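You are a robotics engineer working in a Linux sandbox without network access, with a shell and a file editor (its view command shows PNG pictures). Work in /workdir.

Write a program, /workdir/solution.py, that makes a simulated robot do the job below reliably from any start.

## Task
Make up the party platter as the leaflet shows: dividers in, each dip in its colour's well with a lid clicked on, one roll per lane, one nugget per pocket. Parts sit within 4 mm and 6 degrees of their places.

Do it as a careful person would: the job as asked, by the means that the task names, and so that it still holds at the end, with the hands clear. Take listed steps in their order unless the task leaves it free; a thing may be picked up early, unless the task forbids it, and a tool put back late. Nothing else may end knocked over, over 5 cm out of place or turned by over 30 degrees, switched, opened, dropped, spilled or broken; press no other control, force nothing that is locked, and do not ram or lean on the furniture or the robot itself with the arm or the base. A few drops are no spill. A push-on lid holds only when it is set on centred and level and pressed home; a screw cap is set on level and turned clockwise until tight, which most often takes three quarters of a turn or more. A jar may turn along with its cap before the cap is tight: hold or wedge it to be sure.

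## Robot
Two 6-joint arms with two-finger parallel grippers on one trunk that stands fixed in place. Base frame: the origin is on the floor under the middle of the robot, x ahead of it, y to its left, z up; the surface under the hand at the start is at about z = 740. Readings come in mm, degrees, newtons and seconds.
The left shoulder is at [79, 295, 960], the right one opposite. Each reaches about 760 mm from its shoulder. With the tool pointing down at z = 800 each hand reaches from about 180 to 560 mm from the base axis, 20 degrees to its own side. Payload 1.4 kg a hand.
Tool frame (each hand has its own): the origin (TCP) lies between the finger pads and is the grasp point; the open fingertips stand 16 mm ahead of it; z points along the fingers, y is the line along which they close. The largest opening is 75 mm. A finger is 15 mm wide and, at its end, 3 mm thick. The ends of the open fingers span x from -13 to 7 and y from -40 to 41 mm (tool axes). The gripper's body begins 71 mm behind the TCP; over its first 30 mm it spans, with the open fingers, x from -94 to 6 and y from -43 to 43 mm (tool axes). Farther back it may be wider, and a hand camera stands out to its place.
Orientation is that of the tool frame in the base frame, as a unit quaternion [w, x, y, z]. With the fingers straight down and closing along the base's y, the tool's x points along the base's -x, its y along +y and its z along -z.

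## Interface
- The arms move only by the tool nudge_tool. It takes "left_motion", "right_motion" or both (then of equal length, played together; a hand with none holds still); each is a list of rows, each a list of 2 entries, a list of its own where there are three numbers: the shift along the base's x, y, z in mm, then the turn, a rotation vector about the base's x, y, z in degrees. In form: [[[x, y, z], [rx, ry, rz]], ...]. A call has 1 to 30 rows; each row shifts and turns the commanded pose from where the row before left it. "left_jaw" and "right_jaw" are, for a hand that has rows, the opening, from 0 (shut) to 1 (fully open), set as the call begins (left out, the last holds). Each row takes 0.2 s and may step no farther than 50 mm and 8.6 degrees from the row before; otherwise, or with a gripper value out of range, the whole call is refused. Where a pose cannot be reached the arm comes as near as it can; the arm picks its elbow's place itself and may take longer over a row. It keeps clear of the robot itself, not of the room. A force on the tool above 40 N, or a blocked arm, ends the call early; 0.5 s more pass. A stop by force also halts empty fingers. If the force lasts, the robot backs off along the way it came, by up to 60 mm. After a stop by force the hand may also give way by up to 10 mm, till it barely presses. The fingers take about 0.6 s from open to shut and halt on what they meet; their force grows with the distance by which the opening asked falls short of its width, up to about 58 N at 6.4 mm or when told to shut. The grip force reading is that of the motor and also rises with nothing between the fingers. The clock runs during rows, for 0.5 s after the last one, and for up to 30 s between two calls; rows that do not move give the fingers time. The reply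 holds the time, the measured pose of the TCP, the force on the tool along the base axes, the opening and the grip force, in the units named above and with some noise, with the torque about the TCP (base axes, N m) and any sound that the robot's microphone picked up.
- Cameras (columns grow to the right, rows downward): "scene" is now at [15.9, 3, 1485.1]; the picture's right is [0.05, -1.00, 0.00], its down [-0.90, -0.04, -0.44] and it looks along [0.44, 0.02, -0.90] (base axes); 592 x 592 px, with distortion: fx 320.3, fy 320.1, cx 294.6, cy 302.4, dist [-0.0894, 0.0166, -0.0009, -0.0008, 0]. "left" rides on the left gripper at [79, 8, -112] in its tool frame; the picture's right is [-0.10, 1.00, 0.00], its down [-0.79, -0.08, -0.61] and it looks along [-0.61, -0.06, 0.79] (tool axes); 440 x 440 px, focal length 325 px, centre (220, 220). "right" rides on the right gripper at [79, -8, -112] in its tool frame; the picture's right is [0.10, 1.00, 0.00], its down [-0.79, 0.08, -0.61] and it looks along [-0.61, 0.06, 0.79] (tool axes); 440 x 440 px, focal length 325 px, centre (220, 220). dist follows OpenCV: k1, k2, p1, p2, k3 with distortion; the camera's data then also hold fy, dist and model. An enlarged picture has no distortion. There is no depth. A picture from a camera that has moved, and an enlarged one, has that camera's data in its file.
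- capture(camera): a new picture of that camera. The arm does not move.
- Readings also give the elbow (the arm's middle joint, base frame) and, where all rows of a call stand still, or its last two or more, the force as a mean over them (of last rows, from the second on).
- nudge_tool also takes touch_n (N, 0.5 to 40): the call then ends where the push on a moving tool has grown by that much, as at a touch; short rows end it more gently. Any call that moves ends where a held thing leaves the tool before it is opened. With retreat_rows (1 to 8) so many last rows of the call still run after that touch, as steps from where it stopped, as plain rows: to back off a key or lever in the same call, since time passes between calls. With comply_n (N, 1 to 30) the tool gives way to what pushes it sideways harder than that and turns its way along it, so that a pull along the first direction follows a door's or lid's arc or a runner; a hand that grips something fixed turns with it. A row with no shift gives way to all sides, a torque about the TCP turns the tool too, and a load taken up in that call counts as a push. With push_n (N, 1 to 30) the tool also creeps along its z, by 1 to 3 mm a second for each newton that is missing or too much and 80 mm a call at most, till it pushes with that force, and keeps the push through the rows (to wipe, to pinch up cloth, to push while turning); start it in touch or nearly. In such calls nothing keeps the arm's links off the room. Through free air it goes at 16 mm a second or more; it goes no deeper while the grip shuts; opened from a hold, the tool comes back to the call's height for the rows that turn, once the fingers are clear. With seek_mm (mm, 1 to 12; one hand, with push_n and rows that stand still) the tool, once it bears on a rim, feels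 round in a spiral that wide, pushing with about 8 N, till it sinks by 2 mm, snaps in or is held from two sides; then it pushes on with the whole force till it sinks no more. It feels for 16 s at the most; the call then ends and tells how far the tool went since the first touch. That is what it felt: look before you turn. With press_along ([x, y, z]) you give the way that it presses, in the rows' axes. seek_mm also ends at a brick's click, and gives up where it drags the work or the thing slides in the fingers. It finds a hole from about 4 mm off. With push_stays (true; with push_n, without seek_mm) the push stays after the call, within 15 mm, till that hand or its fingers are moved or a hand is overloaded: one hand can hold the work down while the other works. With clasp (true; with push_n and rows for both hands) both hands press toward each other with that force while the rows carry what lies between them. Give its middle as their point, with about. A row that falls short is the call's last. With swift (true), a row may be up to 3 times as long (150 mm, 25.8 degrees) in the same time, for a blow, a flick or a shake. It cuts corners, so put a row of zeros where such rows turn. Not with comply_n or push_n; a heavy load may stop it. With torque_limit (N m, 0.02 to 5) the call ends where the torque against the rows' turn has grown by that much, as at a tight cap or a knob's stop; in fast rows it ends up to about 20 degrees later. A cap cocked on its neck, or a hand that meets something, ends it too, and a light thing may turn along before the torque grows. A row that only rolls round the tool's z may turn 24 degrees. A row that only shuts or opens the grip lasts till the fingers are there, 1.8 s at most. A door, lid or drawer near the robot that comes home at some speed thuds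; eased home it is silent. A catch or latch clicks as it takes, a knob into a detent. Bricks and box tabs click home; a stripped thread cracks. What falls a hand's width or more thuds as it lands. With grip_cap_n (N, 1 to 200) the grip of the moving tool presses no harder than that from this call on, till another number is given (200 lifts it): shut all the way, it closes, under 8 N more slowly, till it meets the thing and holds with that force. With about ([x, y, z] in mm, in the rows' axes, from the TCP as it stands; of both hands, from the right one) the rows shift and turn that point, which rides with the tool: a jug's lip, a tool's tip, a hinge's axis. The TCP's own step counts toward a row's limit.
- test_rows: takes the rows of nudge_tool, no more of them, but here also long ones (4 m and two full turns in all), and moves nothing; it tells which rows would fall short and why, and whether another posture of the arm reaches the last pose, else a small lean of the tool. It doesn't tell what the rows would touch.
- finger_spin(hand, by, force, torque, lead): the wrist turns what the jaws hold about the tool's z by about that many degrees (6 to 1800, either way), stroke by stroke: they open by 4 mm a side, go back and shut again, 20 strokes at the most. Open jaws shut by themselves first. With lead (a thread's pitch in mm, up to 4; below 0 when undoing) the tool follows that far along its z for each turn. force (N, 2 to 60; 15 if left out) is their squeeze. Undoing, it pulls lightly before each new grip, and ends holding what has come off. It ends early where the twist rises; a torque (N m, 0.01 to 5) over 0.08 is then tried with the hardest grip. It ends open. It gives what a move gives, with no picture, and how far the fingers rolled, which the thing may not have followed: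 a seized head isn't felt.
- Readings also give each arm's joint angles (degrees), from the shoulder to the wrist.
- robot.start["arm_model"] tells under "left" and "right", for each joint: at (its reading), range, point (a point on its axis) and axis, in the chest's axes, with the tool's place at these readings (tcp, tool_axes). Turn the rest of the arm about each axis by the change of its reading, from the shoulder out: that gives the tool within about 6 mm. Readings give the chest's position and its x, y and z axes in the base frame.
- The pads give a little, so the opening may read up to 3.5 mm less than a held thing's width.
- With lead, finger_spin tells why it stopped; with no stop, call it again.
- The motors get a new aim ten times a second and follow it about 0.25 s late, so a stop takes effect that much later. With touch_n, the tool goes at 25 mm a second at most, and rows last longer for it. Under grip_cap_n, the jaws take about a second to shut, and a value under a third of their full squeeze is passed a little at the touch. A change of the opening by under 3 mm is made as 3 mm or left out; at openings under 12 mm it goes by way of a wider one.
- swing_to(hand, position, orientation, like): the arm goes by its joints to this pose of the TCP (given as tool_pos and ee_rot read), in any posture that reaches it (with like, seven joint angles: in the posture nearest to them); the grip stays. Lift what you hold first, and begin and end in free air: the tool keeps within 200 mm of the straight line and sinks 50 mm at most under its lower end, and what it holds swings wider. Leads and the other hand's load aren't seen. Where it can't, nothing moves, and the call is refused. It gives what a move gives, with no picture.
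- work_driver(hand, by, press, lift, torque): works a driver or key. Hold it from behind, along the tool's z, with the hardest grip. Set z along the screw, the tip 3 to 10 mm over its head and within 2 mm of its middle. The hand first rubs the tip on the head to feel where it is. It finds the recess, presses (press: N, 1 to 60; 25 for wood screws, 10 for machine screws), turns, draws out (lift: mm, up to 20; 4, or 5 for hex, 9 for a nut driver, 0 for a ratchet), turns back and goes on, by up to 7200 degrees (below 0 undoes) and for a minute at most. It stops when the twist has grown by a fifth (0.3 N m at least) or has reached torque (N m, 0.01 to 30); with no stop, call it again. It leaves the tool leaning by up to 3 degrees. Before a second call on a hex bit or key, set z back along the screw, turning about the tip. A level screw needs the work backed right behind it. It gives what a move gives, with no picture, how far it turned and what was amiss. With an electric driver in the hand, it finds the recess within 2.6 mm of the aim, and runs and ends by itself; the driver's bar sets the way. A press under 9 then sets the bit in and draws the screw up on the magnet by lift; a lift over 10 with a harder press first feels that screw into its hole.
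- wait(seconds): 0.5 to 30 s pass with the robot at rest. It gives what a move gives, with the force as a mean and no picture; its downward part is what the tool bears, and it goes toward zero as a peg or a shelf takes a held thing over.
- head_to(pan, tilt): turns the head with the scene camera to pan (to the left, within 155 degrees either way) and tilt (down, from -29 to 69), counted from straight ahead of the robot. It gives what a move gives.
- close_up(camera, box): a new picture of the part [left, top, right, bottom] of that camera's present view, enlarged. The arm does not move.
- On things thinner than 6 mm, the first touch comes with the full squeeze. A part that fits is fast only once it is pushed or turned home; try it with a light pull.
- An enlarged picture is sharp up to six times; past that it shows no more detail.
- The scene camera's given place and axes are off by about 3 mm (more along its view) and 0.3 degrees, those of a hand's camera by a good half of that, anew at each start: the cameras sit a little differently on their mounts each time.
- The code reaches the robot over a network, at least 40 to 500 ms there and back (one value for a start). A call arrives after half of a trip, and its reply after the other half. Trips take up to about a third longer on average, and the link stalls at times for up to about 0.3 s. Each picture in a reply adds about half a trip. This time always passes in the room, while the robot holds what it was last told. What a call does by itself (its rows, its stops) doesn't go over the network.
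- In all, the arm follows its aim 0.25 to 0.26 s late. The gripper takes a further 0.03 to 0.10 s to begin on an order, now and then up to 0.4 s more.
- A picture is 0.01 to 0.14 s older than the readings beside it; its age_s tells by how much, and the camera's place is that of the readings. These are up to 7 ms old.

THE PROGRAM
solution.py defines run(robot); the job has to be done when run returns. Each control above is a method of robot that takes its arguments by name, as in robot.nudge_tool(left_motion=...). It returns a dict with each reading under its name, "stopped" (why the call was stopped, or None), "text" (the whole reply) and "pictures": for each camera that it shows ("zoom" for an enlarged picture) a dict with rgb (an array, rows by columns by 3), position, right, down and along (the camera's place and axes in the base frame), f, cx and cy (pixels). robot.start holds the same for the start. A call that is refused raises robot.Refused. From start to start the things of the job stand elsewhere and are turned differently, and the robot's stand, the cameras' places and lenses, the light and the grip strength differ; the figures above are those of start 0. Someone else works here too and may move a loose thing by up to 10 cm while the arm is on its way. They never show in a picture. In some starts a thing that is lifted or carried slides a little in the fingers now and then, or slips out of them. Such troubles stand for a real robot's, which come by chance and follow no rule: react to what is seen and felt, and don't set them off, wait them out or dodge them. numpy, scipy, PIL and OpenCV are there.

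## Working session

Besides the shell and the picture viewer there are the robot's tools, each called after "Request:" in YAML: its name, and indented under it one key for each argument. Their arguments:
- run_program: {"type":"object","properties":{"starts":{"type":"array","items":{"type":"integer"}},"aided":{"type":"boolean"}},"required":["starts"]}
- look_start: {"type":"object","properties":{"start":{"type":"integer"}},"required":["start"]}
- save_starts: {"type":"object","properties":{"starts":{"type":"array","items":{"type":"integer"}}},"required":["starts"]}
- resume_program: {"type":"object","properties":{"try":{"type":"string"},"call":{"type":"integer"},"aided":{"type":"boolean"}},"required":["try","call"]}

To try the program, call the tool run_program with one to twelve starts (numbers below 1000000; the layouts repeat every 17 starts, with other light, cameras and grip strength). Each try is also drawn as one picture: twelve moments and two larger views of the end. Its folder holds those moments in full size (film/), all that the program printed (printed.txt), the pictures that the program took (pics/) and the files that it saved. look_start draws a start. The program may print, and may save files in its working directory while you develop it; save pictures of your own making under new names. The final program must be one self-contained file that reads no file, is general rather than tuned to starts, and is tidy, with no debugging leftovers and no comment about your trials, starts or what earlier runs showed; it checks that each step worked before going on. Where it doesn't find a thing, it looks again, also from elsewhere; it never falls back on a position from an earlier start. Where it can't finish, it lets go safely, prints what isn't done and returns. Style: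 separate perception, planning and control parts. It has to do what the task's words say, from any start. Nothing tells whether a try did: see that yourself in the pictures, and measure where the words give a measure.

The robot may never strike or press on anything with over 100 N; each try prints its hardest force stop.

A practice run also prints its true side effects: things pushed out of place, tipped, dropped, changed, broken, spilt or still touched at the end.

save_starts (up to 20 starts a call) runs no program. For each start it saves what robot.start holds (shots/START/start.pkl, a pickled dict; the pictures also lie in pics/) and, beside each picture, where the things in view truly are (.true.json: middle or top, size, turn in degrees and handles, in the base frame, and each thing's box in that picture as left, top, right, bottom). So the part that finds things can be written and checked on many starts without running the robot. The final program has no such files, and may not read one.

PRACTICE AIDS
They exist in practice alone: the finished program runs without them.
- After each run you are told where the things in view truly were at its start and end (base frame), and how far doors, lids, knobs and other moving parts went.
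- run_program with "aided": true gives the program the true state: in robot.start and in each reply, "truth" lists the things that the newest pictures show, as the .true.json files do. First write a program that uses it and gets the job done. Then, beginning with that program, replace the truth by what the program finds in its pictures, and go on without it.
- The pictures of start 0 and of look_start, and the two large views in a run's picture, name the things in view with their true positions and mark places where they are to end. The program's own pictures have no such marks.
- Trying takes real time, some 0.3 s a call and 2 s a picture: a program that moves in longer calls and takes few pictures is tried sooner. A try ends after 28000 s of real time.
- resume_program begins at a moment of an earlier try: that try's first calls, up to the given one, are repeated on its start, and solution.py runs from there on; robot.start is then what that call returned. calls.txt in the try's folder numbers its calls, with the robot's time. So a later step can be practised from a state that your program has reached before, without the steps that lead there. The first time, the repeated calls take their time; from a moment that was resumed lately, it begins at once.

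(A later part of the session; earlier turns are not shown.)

```bash
cd /workdir; cat src/40_views.py src/50_platter.py src/55_sight.py
```

```text
# ======================================================================================
# Perception: pictures and edge fitting
# ======================================================================================

def stated_pose(picture):
    axes = np.column_stack([picture[k] for k in ("right", "down", "along")])
    return frame(picture["position"], rot(rotvec(axes)))


def sample(image, uv):
    uv = (uv - 0.5).astype(np.float32)
    return cv2.remap(image, uv[..., 0], uv[..., 1], cv2.INTER_LINEAR, borderMode=cv2.BORDER_REPLICATE)


def fill(mask, uv, value=1):
    cv2.fillPoly(mask, [np.round((np.clip(uv, -4000, 4000) - 0.5) * 4).astype(np.int32)], value, shift=2)


class View:
    """A picture, where its camera stood, and which of its pixels the robot itself covers."""

    def __init__(self, picture, pose, camera):
        self.camera, self.pose, self.stated = camera, pose, stated_pose(picture)
        self.rgb = np.asarray(picture["rgb"])[..., :3].astype(np.float32)
        self.focal = np.array([picture["f"], picture.get("fy", picture["f"])])
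        self.centre = np.array([picture["cx"], picture["cy"]])
        self.distortion = picture.get("dist")
        self.covered = np.zeros(self.rgb.shape[:2], np.uint8)
        self.layers = {}

    @property
    def eye(self):
        return self.pose[:3, 3]

    def local(self, points):
        return (np.asarray(points, float) - self.eye) @ self.pose[:3, :3]

    def project(self, points):
        X = self.local(points)
        xy = X[..., :2] / np.maximum(X[..., 2:], 1.0)
        if self.distortion is not None:
            k1, k2, p1, p2 = self.distortion[:4]
            x, y = xy[..., 0], xy[..., 1]
            r = x * x + y * y
            g = 1 + k1 * r + k2 * r * r
            xy = np.stack([x * g + 2 * p1 * x * y + p2 * (r + 2 * x * x),
                           y * g + p1 * (r + 2 * y * y) + 2 * p2 * x * y], -1)
        return xy * self.focal + self.centre

    def scale(self, point):
        """Pixels per mm at a point."""
        return self.focal[0] / max(self.local(point)[2], 1.0)

    def clear(self, uv, covered=None):
        """Which pixels lie inside the picture and are not covered."""
        covered = self.covered if covered is None else covered
        size = np.array(covered.shape[::-1])
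        at = np.clip(uv, 0, size - 1).astype(int)
        return ((uv > 2) & (uv < size - 2)).all(-1) & (covered[at[..., 1], at[..., 0]] == 0)

    def layer(self, make):
        if make not in self.layers:
            self.layers[make] = make(self).astype(np.float32)
        return self.layers[make]

    def cover_hand(self, tool, gap):
        for side in (-1, 1):
            finger = (FINGER_OUTLINE + [0, gap / 2, 0]) * [1, side, 1]
            fill(self.covered, self.project(apply(tool, finger)))
        body = [(6, -70, -66), (6, 70, -66), (20, 70, -110), (20, -70, -110)]
        fill(self.covered, self.project(apply(tool, body)))
        self.covered = cv2.dilate(self.covered, np.ones((7, 7)))

    def cover(self, mask, points, margin=1.0):
        """Marks in a mask what a convex body hides."""
        if self.local(points)[:, 2].min() > 5:
            hull = cv2.convexHull(self.project(points).astype(np.float32))[:, 0]
            fill(mask, hull)
            width = int(np.ceil(2 * margin * self.scale(points.mean(0))))
            cv2.polylines(mask, [np.clip(hull, -4000, 4000).astype(np.int32)], True, 1, width)

    def flatten(self, image, grid):
        """The image as it would look from straight above, and where that is known."""
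        uv = self.project(grid)
        seen = self.clear(uv) & (self.local(grid)[..., 2] > 20)
        return sample(image, uv), seen


def ground_grid(low, high, z, step):
    x, y = np.meshgrid(np.arange(low[0], high[0], step), np.arange(low[1], high[1], step), indexing="ij")
    return np.stack([x, y, np.full_like(x, z, dtype=float)], -1)


def smooth(image, sigma):
    return cv2.GaussianBlur(image.astype(np.float32), (0, 0), sigma)


@dataclass
class Edges:
    """Points of a model at which a layer of the picture falls off, or shows a bright stripe."""
    points: np.ndarray
    outward: np.ndarray        # across the edge, at right angles to the line of sight
    layer: object
    least: float               # the weakest step that counts
    half_width: float = 0.0    # of a stripe, in pixels
    weight: float = 1.0


def across(view, points, tangents, outward):
    m = unit(np.cross(tangents, points - view.eye))
    return m * np.sign((m * outward).sum(-1, keepdims=True))


def silhouette(view, points, spacing):
    """Evenly spread points on the outline of a convex body, and the directions out of it."""
    uv = view.project(points).astype(np.float32)
    ring = points[cv2.convexHull(uv, returnPoints=False)[:, 0]]
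    ring = np.vstack([ring, ring[:1]])
    run = np.r_[0, np.cumsum(np.linalg.norm(np.diff(view.project(ring), axis=0), axis=1))]
    step = spacing * view.scale(points.mean(0))

    def at(s):
        return np.column_stack([np.interp(s % run[-1], run, ring[:, k]) for k in range(3)])

    s = np.linspace(0, run[-1], max(int(run[-1] / step), 8), endpoint=False)
    found = at(s)
    return found, across(view, found, at(s + step / 2) - at(s - step / 2), found - points.mean(0))


def find_edges(view, edges, reach, covered=None):
    """Looks across each edge. Gives its offset in mm, whether it is in view and whether it was found."""
    uv = view.project(edges.points)
    normal = unit(edges.outward @ view.pose[:3, :2])
    tangent = normal[:, ::-1] * [1, -1]
    pixels = ((view.project(edges.points + edges.outward) - uv) * normal).sum(1)
    span = max(reach * float(np.median(pixels)), 1.5)
    offsets = np.linspace(-span, span, min(2 * int(span * 3) + 1, 81))
    image = view.layer(edges.layer)

    def line(at):
        return sum(sample(image, uv[:, None] + normal[:, None] * at[..., None] + tangent[:, None] * k)
                   for k in (-1.5, 0, 1.5)) / 3

    def fall(at):
        at = np.broadcast_to(at, (len(uv), len(offsets)))
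        return line(at - 0.8) - line(at + 0.8)

    width = np.reshape(edges.half_width, (-1, 1))
    step = np.minimum(fall(offsets + width), -fall(offsets - width)) if width.any() else fall(offsets)
    best = (step * (1 - 0.4 * (offsets / span) ** 2)).argmax(1)
    inner = best.clip(1, len(offsets) - 2)
    a, b, c = (step[np.arange(len(uv)), inner + k] for k in (-1, 0, 1))
    offset = offsets[inner] + (offsets[1] - offsets[0]) * np.clip((a - c) / np.minimum(a - 2 * b + c, -1e-6) / 2, -1, 1)
    visible = view.clear(uv, covered) & (view.local(edges.points)[:, 2] > 20)
    found = visible & (best == inner) & (b > edges.least) & view.clear(uv + normal * offset[:, None], covered)
    return offset / np.maximum(pixels, 1e-3), visible, found


@dataclass
class Fit:
    pose: np.ndarray
    information: np.ndarray    # what the edges alone tell of the pose
    matched: int
    visible: int

    @property
    def share(self):
        return self.matched / max(self.visible, 1)


def fit_pose(edges_at, expected, doubt, reaches, noise, start=None):
    """Moves a model until its edges lie on those of the pictures.

    edges_at(pose) lists (view, edges, covered). doubt is the covariance of the expected pose,
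    reaches tell how far to look in each round, and noise is the scatter of one edge point.
    """
    pose = expected if start is None else start
    prior = np.linalg.inv(doubt)
    fit = Fit(pose, np.zeros((6, 6)), 0, 0)
    for reach in reaches:
        rows, offsets, weights, visible = [np.zeros((0, 6))], [np.zeros(0)], [np.zeros(0)], 0
        for view, edges, covered in edges_at(pose):
            if len(edges.points):
                offset, shown, found = find_edges(view, edges, reach, covered)
                m = edges.outward[found]
                rows.append(np.c_[m, np.cross(edges.points[found] - pose[:3, 3], m) * DEG])
                offsets.append(offset[found])
                weights.append(np.full(len(m), edges.weight))
                visible += int(shown.sum())
        J, offset, weight = np.vstack(rows), np.concatenate(offsets), np.concatenate(weights)
        away, change = difference(expected, pose), np.zeros(6)
        for width in np.geomspace(max(reach, noise), max(reach / 5, noise), 6):
            w = weight / (1 + ((offset - J @ change) / width) ** 2) ** 2 / noise ** 2
            information = J.T @ (J * w[:, None])
            change = np.linalg.solve(information + prior, J.T @ (w * offset) + prior @ away)
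        pose = changed(pose, change)
        fit = Fit(pose, information, int((abs(offset - J @ change) < 1.5 * noise).sum()), visible)
    return fit


def spread(shift, turn):
    return np.diag(np.r_[np.broadcast_to(shift, 3), np.broadcast_to(turn, 3)] ** 2.0)


# ======================================================================================
# Perception: the platter, and the calibration of arms and cameras on it
# ======================================================================================

def redness_of_light(view):
    """The red channel, in which all three wells' rings stand out from the black platter."""
    return smooth(view.rgb[..., 0], 0.7)


def darkness(view):
    return -smooth(view.rgb.max(2), 0.7)


def colourfulness(view):
    rgb = smooth(view.rgb, 0.8)
    return (rgb.max(2) - rgb.min(2)) / (rgb.max(2) + 25)


def platter_lines():
    """Points, outward directions and half widths of the rings, the rim and the low walls."""
    ring = circle(36)
    rings = [(np.r_[well, RING_TOP] + ring * radius, ring * side)
             for well in WELLS for radius, side in ((RING_OUTER, 1), (RING_INNER, -1))]

    def line(a, b, z, count, outward):
        return np.linspace(np.r_[a, z], np.r_[b, z], count), np.tile(outward, (count, 1))

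    (hx, hy), (px, py) = PLATTER_HALF, POCKET_HALF
    rim = [line((s * hx, 15 - hy), (s * hx, hy - 15), RIM_TOP, 31, (s, 0, 0)) for s in (-1, 1)]
    rim += [line((15 - hx, s * hy), (hx - 15, s * hy), RIM_TOP, 23, (0, s, 0)) for s in (-1, 1)]
    walls = [line((k * LANE_PITCH, RIB_SPAN[0] + 6), (k * LANE_PITCH, RIB_SPAN[1] - 6), RIB_TOP, 10, (1, 0, 0))
             for k in range(-2, 3)]
    for (x, y), s in itertools.product(POCKETS, (-1, 1)):
        walls.append(line((x + s * px, y - 18), (x + s * px, y + 18), RIB_TOP, 5, (1, 0, 0)))
        walls += [line((x + s * 15, y + t * py), (x + s * 26, y + t * py), RIB_TOP, 2, (0, 1, 0)) for t in (-1, 1)]
    return [tuple(np.vstack(part).astype(float) for part in zip(*group)) for group in (rings, rim, walls)]


PLATTER_LINES = platter_lines()


def platter_edges(view, pose, covered, walls):
    found = []
    for group, (points, outward) in zip(("rings", "rim", "walls"), PLATTER_LINES):
        points, outward = apply(pose, points), outward @ pose[:3, :3].T
        m = across(view, points, np.cross(pose[:3, 2], outward), outward)
        if group == "rings":
            found.append(Edges(points, m, redness_of_light, 6))
        elif group == "rim":
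            against_ground = ((view.eye - points) * outward).sum(1) < -10
            found.append(Edges(points[against_ground], m[against_ground], darkness, 8))
        elif walls:
            width = 1.6 * (m * outward).sum(1) * view.focal[0] / np.maximum(view.local(points)[:, 2], 20)
            found.append(Edges(points, m, redness_of_light, 3, width))
    return [(view, edges, covered) for edges in found]


def fit_platter(view, expected, doubt, covered=None, start=None, wide=False):
    if wide:
        start = fit_pose(lambda T: platter_edges(view, T, covered, False), expected, doubt, (7, 7, 4), 1.0, start).pose
    return fit_pose(lambda T: platter_edges(view, T, covered, True), expected, doubt, (3, 2, 1.2), 0.5, start)


def align_rings(view, expected):
    """Slides and turns the three rings over the picture; for a camera that is not yet calibrated."""
    colour = smooth(np.clip((view.layer(colourfulness) - 0.25) * 5, 0, 1), 2.5) * (view.covered == 0)
    ring = circle(16)
    bands = [(view.project(apply(expected, np.vstack([np.r_[well, RING_TOP - 2] + ring * radius for well in WELLS]))),
              weight) for radius, weight in ((28, 1.0), (12, -0.6), (44, -0.6))]
    middle = bands[0][0].mean(0)
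    slides = ground_grid((-66, -66), (67, 67), 0, 3)[..., :2].reshape(-1, 1, 2)
    best = []
    for angle, zoom in itertools.product(range(-9, 10, 3), (0.92, 1, 1.08)):
        M = rz(angle)[:2, :2] * zoom
        score = sum(weight * sample(colour, (uv - middle) @ M.T + middle + slides).sum(1) for uv, weight in bands)
        best.append((score.max(), angle, zoom, *slides[score.argmax(), 0]))
    _, angle, zoom, *slide = max(best)
    depth = view.local(expected[:3, 3])[2]
    here = view.local(expected[:3, 3]) + np.r_[np.array(slide) * depth / view.focal, 0]
    return frame(apply(view.pose, here / zoom), rot(unit(expected[:3, 3] - view.eye) * angle) @ expected[:3, :3])


def search_platter(view):
    """The pose of the dark tray in a picture of the whole table, but for half a turn."""
    step = 2.5
    grid = ground_grid((-50, -600), (900, 600), TABLE + RIM_TOP, step)
    light = np.log(10 - view.flatten(view.layer(darkness), grid)[0])
    around = ground_grid((-230, -230), (231, 231), 0, step)
    best = []
    for yaw in np.arange(-90, 90, 2.5):
        outside = (abs(around @ rz(yaw))[..., :2] - PLATTER_HALF).max(-1)
        bands = (outside > 2) & (outside < 12), (outside < 0) & (outside > -14)
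        score = cv2.filter2D(light, -1, (bands[0] / bands[0].sum() - bands[1] / bands[1].sum()).astype(np.float32))
        best.append((score.max(), yaw, *grid.reshape(-1, 3)[score.argmax(), :2]))
    _, yaw, x, y = max(best)
    return frame((x, y, TABLE), rz(yaw))


class Calibration:
    """A Kalman filter over the scene camera's error, both arms' errors and the platter's pose.

    Every sight of the platter narrows them down.
    """
    SLICES = {"scene": slice(0, 6), "left": slice(6, 18), "right": slice(18, 30), "platter": slice(30, 33)}
    UNMODELLED = {"scene": spread(0.1, 0.01), "left": spread(0.6, 0.16), "right": spread(0.6, 0.16)}

    def __init__(self):
        self.state = np.zeros(33)
        self.covariance = np.diag(np.array([3.0] * 3 + [0.25] * 3 + ArmModel.DOUBT * 2 + [1.0] * 3) ** 2)

    def arm(self, hand, state=None):
        return ArmModel(hand, (self.state if state is None else state)[self.SLICES[hand]])

    def camera(self, name, stated, state=None):
        """Where a camera truly is, given its pose as stated."""
        if name == "scene":
            return changed(stated, (self.state if state is None else state)[:6])
        arm = self.arm(name, state)
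        return arm.true_pose(stated @ inverse(camera_mount(name))) @ arm.mount

    def platter(self, state=None):
        x, y, yaw = (self.state if state is None else state)[30:]
        return frame((x, y, TABLE), rz(yaw))

    def loosen_platter(self, shift, turn, pose=None):
        if pose is not None:
            self.state[30:] = pose[0, 3], pose[1, 3], heading(pose)
        self.covariance[30:, 30:] += np.diag([shift ** 2, shift ** 2, turn ** 2])

    def linearised(self, view, relative, state):
        def miss(x):
            return difference(self.camera(view.camera, view.stated, x) @ relative, self.platter(x))

        here, H = miss(state), np.zeros((6, 33))
        for k in np.r_[self.SLICES[view.camera], self.SLICES["platter"]]:
            H[:, k] = (here - miss(state + 0.05 * np.eye(33)[k])) / 0.05
        A = lever(self.platter(state)[:3, 3] - view.eye)
        return here, H, A @ self.UNMODELLED[view.camera] @ A.T

    def doubt(self, view):
        """The covariance of the platter's pose as this view should show it."""
        _, H, unmodelled = self.linearised(view, inverse(view.pose) @ self.platter(), self.state)
        return H @ self.covariance @ H.T + unmodelled

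    def update(self, view, expected, doubt, fit):
        """Takes in a fit that was drawn toward `expected`; moves the view's camera to suit."""
        information = fit.information + np.eye(6) * 1e-4
        pull = np.linalg.solve(information, np.linalg.solve(doubt, difference(fit.pose, expected)))
        relative = inverse(view.pose) @ changed(fit.pose, pull)
        state = self.state
        for _ in range(3):
            miss, H, unmodelled = self.linearised(view, relative, state)
            S = H @ self.covariance @ H.T + unmodelled + np.linalg.inv(information)
            gain = self.covariance @ H.T @ np.linalg.inv(S)
            state = self.state + gain @ (miss + H @ (state - self.state))
        self.state, self.covariance = state, self.covariance - gain @ S @ gain.T
        self.covariance = (self.covariance + self.covariance.T) / 2
        view.pose = self.platter() @ inverse(fit.pose) @ view.pose


# ======================================================================================
# Perception: the parts
# ======================================================================================

def browning(view):
    rgb = smooth(view.rgb, 0.8)
    return (rgb[..., 0] - rgb[..., 2]) / (rgb.max(2) + 12)


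def greenness(view):
    rgb = smooth(view.rgb, 0.7)
    return np.clip((rgb[..., 1] - np.maximum(rgb[..., 0], rgb[..., 2])) / (rgb.max(2) + 12), -0.02, 0.2)


def whiteness(view):
    return np.log(smooth(view.rgb.min(2), 0.6) + 20)


def ring_edges(view, pose, radius, z, side, layer, least):
    ring = circle(60)
    points, outward = apply(pose, ring * radius + UP * z), ring @ pose[:3, :3].T
    return Edges(points, across(view, points, np.cross(pose[:3, 2], outward), outward * side), layer, least)


def part_edges(view, kind, pose):
    if kind is LID:
        return [ring_edges(view, pose, radius, LID.half[2], side, whiteness, 0.03)
                for radius, side in ((LID.half[0], 1), (LID_INNER, -1))]
    if kind is CUP:
        return [ring_edges(view, pose, SAUCE_RADIUS, SAUCE_LEVEL, 1, colourfulness, 0.04)]
    points, outward = silhouette(view, apply(pose, kind.hull), 2.0)
    return [Edges(points, outward, greenness, 0.025) if kind is DIVIDER else Edges(points, outward, browning, 0.04)]


def fit_part(kind, views, expected, doubt, start=None, reach=5.0):
    """views: pairs of a view and the mask of what hides the part in it."""
    noise = 0.8 if kind in (ROLL, NUGGET) else 0.4

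    def edges_at(pose):
        return [(view, edges, covered) for view, covered in views for edges in part_edges(view, kind, pose)]

    return fit_pose(edges_at, expected, doubt, np.geomspace(reach, 2.5 * noise, 4), noise, start)
```

```bash
cd /workdir; cat src/80_arm.py dev/dbg.py dev/x0.py dev/x2.py dev/data.py dev/t1.py
```

```text
# ======================================================================================
# Control: one arm
# ======================================================================================

class Setback(Exception):
    """A step did not go as planned; the job looks again and tries anew."""


class Arm:
    """Moves one arm to true poses, making up for its errors and for the friction in its joints."""
    STILL = [[0.0, 0.0, 0.0], [0.0, 0.0, 0.0]]

    def __init__(self, robot, hand, calibration):
        self.robot, self.hand, self.calibration = robot, hand, calibration
        self.reply = robot.start
        self.aim = self.read_pose
        self.aim_known = True

    @property
    def model(self):
        return self.calibration.arm(self.hand)

    @property
    def read_pose(self):
        return frame(self.reply[self.hand + "_tool_pos"], from_quaternion(self.reply[self.hand + "_ee_rot"]))

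    @property
    def joints(self):
        return solve_joints(self.hand, self.read_pose)

    @property
    def pose(self):
        return self.model.true_pose(self.read_pose)

    @property
    def gap(self):
        return float(self.reply[self.hand + "_finger_gap"])

    def rows(self, path, speed):
        """Rows that take the aim through a list of joint angles, about `speed` mm at a time."""
        rows, aim, before = [], self.aim, solve_joints(self.hand, self.aim)
        for q in path:
            ends = [forward(self.hand, before + (q - before) * t) for t in np.linspace(0, 1, 7)]
            steps = np.array([difference(b, a) for a, b in zip(ends, ends[1:])])
            size = np.linalg.norm(steps.reshape(-1, 2, 3), axis=2).max(0) * 6 / [speed, min(speed / 3, 7.5)]
            for t in np.linspace(0, 1, int(size.max()) + 2)[1:]:
                pose = forward(self.hand, before + (q - before) * t)
                rows.append(difference(pose, aim).reshape(2, 3).tolist())
                aim = pose
            before = q
        return rows, aim

    def send(self, rows, **options):
        for first in range(0, len(rows), 30):
            self.reply = self.robot.nudge_tool(**{self.hand + "_motion": rows[first:first + 30]}, **options)
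            if self.reply["stopped"]:
                self.aim, self.aim_known = self.read_pose, False
                raise Setback(f"the {self.hand} arm was stopped: {self.reply['stopped']}")

    def follow(self, path, speed=40.0, **options):
        if np.isnan(path).any():
            raise Setback(f"the {self.hand} arm does not reach")
        rows, self.aim = self.rows(path, speed)
        self.send(rows, **options)

    def swing(self, q):
        """Goes to joint angles by the robot's own means, after which its aim is known exactly."""
        self.aim, self.aim_known = forward(self.hand, q), True
        self.reply = self.robot.swing_to(hand=self.hand, position=self.aim[:3, 3].tolist(),
                                         orientation=to_quaternion(self.aim[:3, :3]).tolist(),
                                         like=np.insert(q, 2, 0.0).tolist())

    def glide(self, goal, speed=10.0, correct=False, **options):
        """Moves the tool along a straight line; with `correct`, by just what is still missing."""
        q = self.model.joints(goal)
        if np.isnan(q).any():
            raise Setback(f"the {self.hand} arm does not reach")
        end = forward(self.hand, q)
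        if correct:
            end = changed(self.aim, difference(end, self.read_pose))
        way = difference(end, self.aim)
        count = int(max(norm(way[:3]) / 15, norm(way[3:]) / 5)) + 1
        self.follow([solve_joints(self.hand, changed(self.aim, way * k / count)) for k in range(1, count + 1)],
                    speed, **options)

    def descend(self, goal, heights, way=UP):
        """Comes down on a pose in stages, each of which makes up for the miss of the one before."""
        for height in heights:
            self.glide(shifted(goal, way * height), 2.5, correct=True)

    def set_gap(self, gap, force=200):
        self.send([self.STILL] * 3, **{self.hand + "_jaw": float(np.clip(gap / FULL_GAP, 0, 1))}, grip_cap_n=force)



import pickle as _pk
np.set_printoptions(precision=1,suppress=True,linewidth=200,floatmode='fixed',sign=' ')
class Log:
    def __init__(s,robot): s.r=robot; s.log=[('start',{},robot.start)]; s.start=robot.start; s.Refused=robot.Refused
    def __getattr__(s,n):
        def f(**k):
            o=getattr(s.r,n)(**k); s.log.append((n,k,o)); return o
        return f
    def save(s): _pk.dump(s.log,open('log.pkl','wb'))
_out=open('out.txt','w')
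def say(*a): print(*a,file=_out,flush=True)
class Rig:
    def __init__(s,robot):
        s.r=robot; s.cal=Calibration(); s.arms={h:Arm(robot,h,s.cal) for h in SIDE}
    def view(s,name,box=None):
        o=s.r.capture(camera=name) if box is None else s.r.close_up(camera=name,box=[int(b) for b in box]); c=o['pictures'][name if box is None else 'zoom']; s.truth=o.get('truth')
        v=View(c,s.cal.camera(name,stated_pose(c)),name)
        if name!='scene': v.cover_hand(v.pose@inverse(s.cal.arm(name).mount),s.arms[name].gap)
        return v
    def zoom(s,P):
        u=s.scene.project(P); lo=u.min(0); hi=u.max(0); m=(lo+hi)/2; r=(hi-lo).max()/2
        return s.view('scene',np.r_[m-r,m+r].clip(0,591))
    def go(s,h,T,**k): a=s.arms[h]; a.follow([a.model.joints(T)],**k)
    def park(s,h): s.go(h,frame([300,-500*SIDE[h],1000],pointing()))
    def sight(s,v):
        e=s.cal.platter(); d=s.cal.doubt(v); wide=np.sqrt(np.trace(d[:2,:2]))>3
        f=fit_platter(v,e,d,start=align_rings(v,e) if wide and v.camera!='scene' else None,wide=wide)
        if f.share>.6: s.cal.update(v,e,d,f)
        return f
    def platter_zoom(s): return s.zoom(apply(s.cal.platter(),[(x,y,15) for x in (-135,135) for y in (-180,180)]))
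    def begin(s,hands):
        for h in SIDE: s.park(h); s.arms[h].swing(s.arms[h].joints)
        s.scene=s.view('scene'); s.cal.loosen_platter(10,3,search_platter(s.scene)); s.sight(s.platter_zoom()); C=s.cal.platter()[:3,3]+[0,0,10]
        for h in hands:
            sd=SIDE[h]; az=np.degrees(np.arctan2(C[1]+300*sd,C[0]-60))
            for yaw,tilt,d in ((0,0,300),(55,10,250),(-50,0,300),(-10,-20,300)):
                R=pointing(az+sd*yaw,tilt); p=C-R@np.array([-0.61,0,0.79])*d-R@[79,0,-112]; p[2]=max(p[2],850); p[0]=max(p[0],260)
                for k in range(30):
                    q=solve_joints(h,frame(p,R))
                    if q[2]>35 and q[3]<84: break
                    p[:2]+=(shoulder(h)[:2]-p[:2])*.02
                s.go(h,frame(p,R)); f=s.sight(s.view(h)); say('cal',h,f.matched,f.visible)
            s.park(h)
        s.platter_zoom(); s.all=list(s.truth)
    def rep(s,h,tag,g=None):
        a=s.arms[h]; o=a.reply; say(tag,'t',o['t'],'miss',difference(a.pose,g) if g is not None else a.pose[:3,3],'lag',difference(a.aim,a.read_pose)[:3],'F',o[h+'_contact_force'],'gap',a.gap,o[h+'_finger_force'],{k:v for k,v in o.items() if k.split('_')[0].split()[0] not in('left','right','chest','head','t','text','truth','pictures') and v})
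    def tr(s,name,p):
        s.platter_zoom(); t=min([t for t in s.truth if name in t['name']] or [dict(centre=[0,0,0])],key=lambda t:norm(np.array(t['centre'])-p)); say('   truth',t)
    def held(s,kind,v,tool,rel,extra=()):
        R=np.kron(np.eye(2),tool[:3,:3]); f=fit_part(kind,[(w,None) for w in (v,*extra)],tool@rel,R@spread([3,1.5,3],[3,6,4])@R.T); r=inverse(tool)@f.pose; say('   held',difference(r,rel),f.matched,f.visible); return r
def lids(v):
    g=ground_grid((200,-460),(560,-100),757,1.); a=ground_grid((-36,-36),(37,37),0,1.); r=np.hypot(a[...,0],a[...,1])
    im=v.flatten(v.layer(whiteness),g)[0]; b=(abs(r-27.4)<1.3); o=(abs(r-27.4)<5)&(abs(r-27.4)>2.5)
    s=cv2.filter2D(im,-1,(b/b.sum()-o/o.sum()).astype(np.float32)); out=[]
    for i in range(3):
        j=np.unravel_index(s.argmax(),s.shape); out.append(g[j]); s[np.linalg.norm(g-g[j],axis=2)<45]=-9
    return out
def cups(v):
    g=ground_grid((200,-460),(600,G.cal.state[31]-180),775,1.); a=ground_grid((-36,-36),(37,37),0,1.); r=np.hypot(a[...,0],a[...,1])
    im=v.flatten(v.layer(colourfulness),g)[0]; b=(r<22)&(r>14); o=(r>26)&(r<33)
    s=cv2.filter2D(im,-1,(b/b.sum()-o/o.sum()).astype(np.float32)); out=[]
    for i in range(3):
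        j=np.unravel_index(s.argmax(),s.shape); out.append(g[j]); s[np.linalg.norm(g-g[j],axis=2)<45]=-9
    return out
def pick(h,kind,P,yaw,gap,extra=()):
    a=G.arms[h]; tcp=lambda P: frame(P[:3,3]-P[:3,0]*60*(kind is DIVIDER)+UP*(-kind.half[2]+kind.tip_heights[0]+16),pointing(heading(P)*(not kind.round)+yaw,15))
    G.go(h,shifted(tcp(P),UP*80),**{h+'_jaw':1}); a.glide(shifted(tcp(P),UP*40)); v=G.view(h)
    f=fit_part(kind,[(w,None) for w in (v,*extra)],P,spread([6,6,1],[1,1,5]),reach=8); say(kind.name,'seen',difference(f.pose,P),f.matched,f.visible); P=f.pose
    a.set_gap(gap); g=tcp(P); a.descend(g,(12,4,0)); G.rep(h,' at',g); a.set_gap(0,kind.grip_force); G.rep(h,' shut',g); rel=inverse(a.pose)@P
    a.glide(shifted(g,UP*12),2.5); G.rep(h,' up12',shifted(g,UP*12)); a.glide(shifted(g,UP*80)); G.rep(h,' up',shifted(g,UP*80)); return rel
def hover(h,kind,goal,rel,up,scene=False):
    a=G.arms[h]; G.go(h,shifted(goal@inverse(rel),UP*85)); a.glide(shifted(goal@inverse(rel),UP*up)); v=G.view(h); f=G.sight(v); tool=v.pose@inverse(a.model.mount); say('   platter',f.matched,f.visible,difference(tool,a.pose))
    rel=G.held(kind,v,tool,rel,[G.platter_zoom()] if scene else []); return inverse(a.pose)@tool@rel
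def run(robot):
    global G
    robot=Log(robot); G=Rig(robot); h='right'
    try:
        G.begin([h]); a=G.arms[h]; C=G.cal.platter()[:3,3]; zb=G.zoom([(x,y,750) for x in (C[0]-200,C[0]+220) for y in (C[1]-500,C[1]-150)])
        D=[t for t in G.all if 'divider' in t['name']]
        for t,slot in zip(D,SLOTS):
            rel=pick(h,DIVIDER,frame(t['centre'],rz(t['yaw']+90)),0,22,[zb]); goal=lambda:G.cal.platter()@frame((*slot,FLOOR+19))
            rel=hover(h,DIVIDER,goal(),rel,40,True); g=goal()@inverse(rel)
            for z in (32,26,21,16,8,3,0,-2): a.descend(g,[z]); G.rep(h,' down%d'%z,shifted(g,UP*z))
            a.set_gap(16); G.rep(h,' open',g); a.glide(shifted(g,UP*80)); G.park(h); G.tr('divider',goal()[:3,3]); say('   goal',goal()[:3,3],heading(goal()))
        CP=[]
        for p,well in zip(sorted(cups(zb),key=lambda p:-p[0]),(WELLS[1],WELLS[2],WELLS[0])):
            rel=pick(h,CUP,frame(p-UP*11),0,68); goal=lambda:G.cal.platter()@frame((*well,FLOOR+16),rz(45))
            rel=hover(h,CUP,goal(),rel,28); g=goal()@inverse(rel)
            for z in (18,8,3,0): a.descend(g,[z]); G.rep(h,' down%d'%z,shifted(g,UP*z))
            a.set_gap(58); G.rep(h,' open',g); a.glide(shifted(g,UP*40)); v=G.view(h); G.sight(v); f=fit_part(CUP,[(v,None)],goal(),spread([3,3,1],1)); say('   cup in well',difference(f.pose,goal()),f.matched,f.visible); CP.append(f.pose)
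            a.glide(shifted(g,UP*80)); G.park(h); G.tr('cup',goal()[:3,3]); say('   goal',goal()[:3,3])
        for p,cp in zip(lids(zb),CP):
            rel=pick(h,LID,frame(p-UP*4.4),0,72); goal=frame(cp[:3,3]+UP*(16+4.4),rz(45))
            rel=hover(h,LID,goal,rel,14); g=goal@inverse(rel)
            for z in (7,2,-2,-5,-8): a.descend(g,[z]) if z>-3 else a.glide(changed(a.pose,np.r_[0,0,-3,0,0,0]),2.5,True); G.rep(h,' down%d'%z,g)
            G.view(h); a.set_gap(64); G.rep(h,' open',g); a.glide(shifted(g,UP*30)); v=G.view(h); G.sight(v); f=fit_part(LID,[(v,None)],shifted(goal,-UP*4),spread([3,3,3],4)); say('   lid on cup',difference(f.pose,goal),f.matched,f.visible)
            a.set_gap(0); t=frame(goal[:3,3]+UP*(4.4+16),g[:3,:3]); a.descend(t,(4,-2))
            for k in range(7): a.glide(shifted(a.pose,-UP*2.5),2.5,True); G.rep(h,' press',t)
            a.glide(shifted(g,UP*30),**{h+'_jaw':1}); v=G.view(h); G.sight(v); f=fit_part(LID,[(v,None)],shifted(goal,-UP*4),spread([3,3,3],4)); say('   lid on cup',difference(f.pose,goal),f.matched,f.visible)
            a.glide(shifted(g,UP*80))
        G.park(h)
    except Setback as e: say('SETBACK',e); G.rep(h,'')
    finally: robot.save()
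import pickle,glob
RUNS={}
for d in sorted(glob.glob('/workdir/runs/00[678]_start*')): RUNS[int(d.split('start')[1])%17]=d
def survey(k): return pickle.load(open(RUNS[k]+'/log.pkl','rb'))
def pics(L):
    out=[]
    for n,kw,o in L[1:]:
        if n in('capture','close_up'):
            for nm,c in o['pictures'].items(): out.append((nm,c,o))
    return out
import sys; sys.path[:0]=['dev','.']
from lib import *; from data import *; import time
np.set_printoptions(precision=1,suppress=True,linewidth=200,floatmode='fixed',sign=' ')
def calibrate(k,verbose=False):
    L=survey(k); P=pics(L); cal=Calibration()
    def view(i):
        nm,c,o=P[i]; nm='scene' if nm=='zoom' else nm
        v=View(c,cal.camera(nm,stated_pose(c)),nm)
        if nm!='scene': v.cover_hand(v.pose@inverse(cal.arm(nm).mount),75)
        return v
    T=search_platter(view(0)); cal.loosen_platter(10,3,T)
    info=[]
    for i in [1]+list(range(5,11))+[j for j in range(len(P)) if P[j][0]=='right'][1:7]:
        v=view(i); e=cal.platter(); d=cal.doubt(v); wide=np.sqrt(np.trace(d[:2,:2]))>3
        st=align_rings(v,e) if wide and v.camera!='scene' else None
        f=fit_platter(v,e,d,start=st,wide=wide)
        if f.share>.5: cal.update(v,e,d,f)
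        info.append((f.matched,int(100*f.share)))
        if verbose: print(i,wide,f.matched,f.visible,difference(f.pose,e),difference(cal.camera(v.camera,v.stated),v.pose))
    tr=[t for t in P[1][2]['truth'] if 'party' in t['name']][0]
    return cal,view,P,info,cal.state[30:]-[*tr['centre'][:2],tr['yaw']+90]
if __name__=='__main__':
    S={}
    for k in range(17):
        t=time.time(); cal,view,P,info,err=calibrate(k,0); S[k]=cal.state
        print(k,'%.1fs'%(time.time()-t),err,cal.state[:6],cal.state[15:18],cal.state[27:30],[b for a,b in info])
    print(np.mean(list(S.values()),0)); print(np.std(list(S.values()),0)); pickle.dump(S,open('tmp/cal.pkl','wb'))
```

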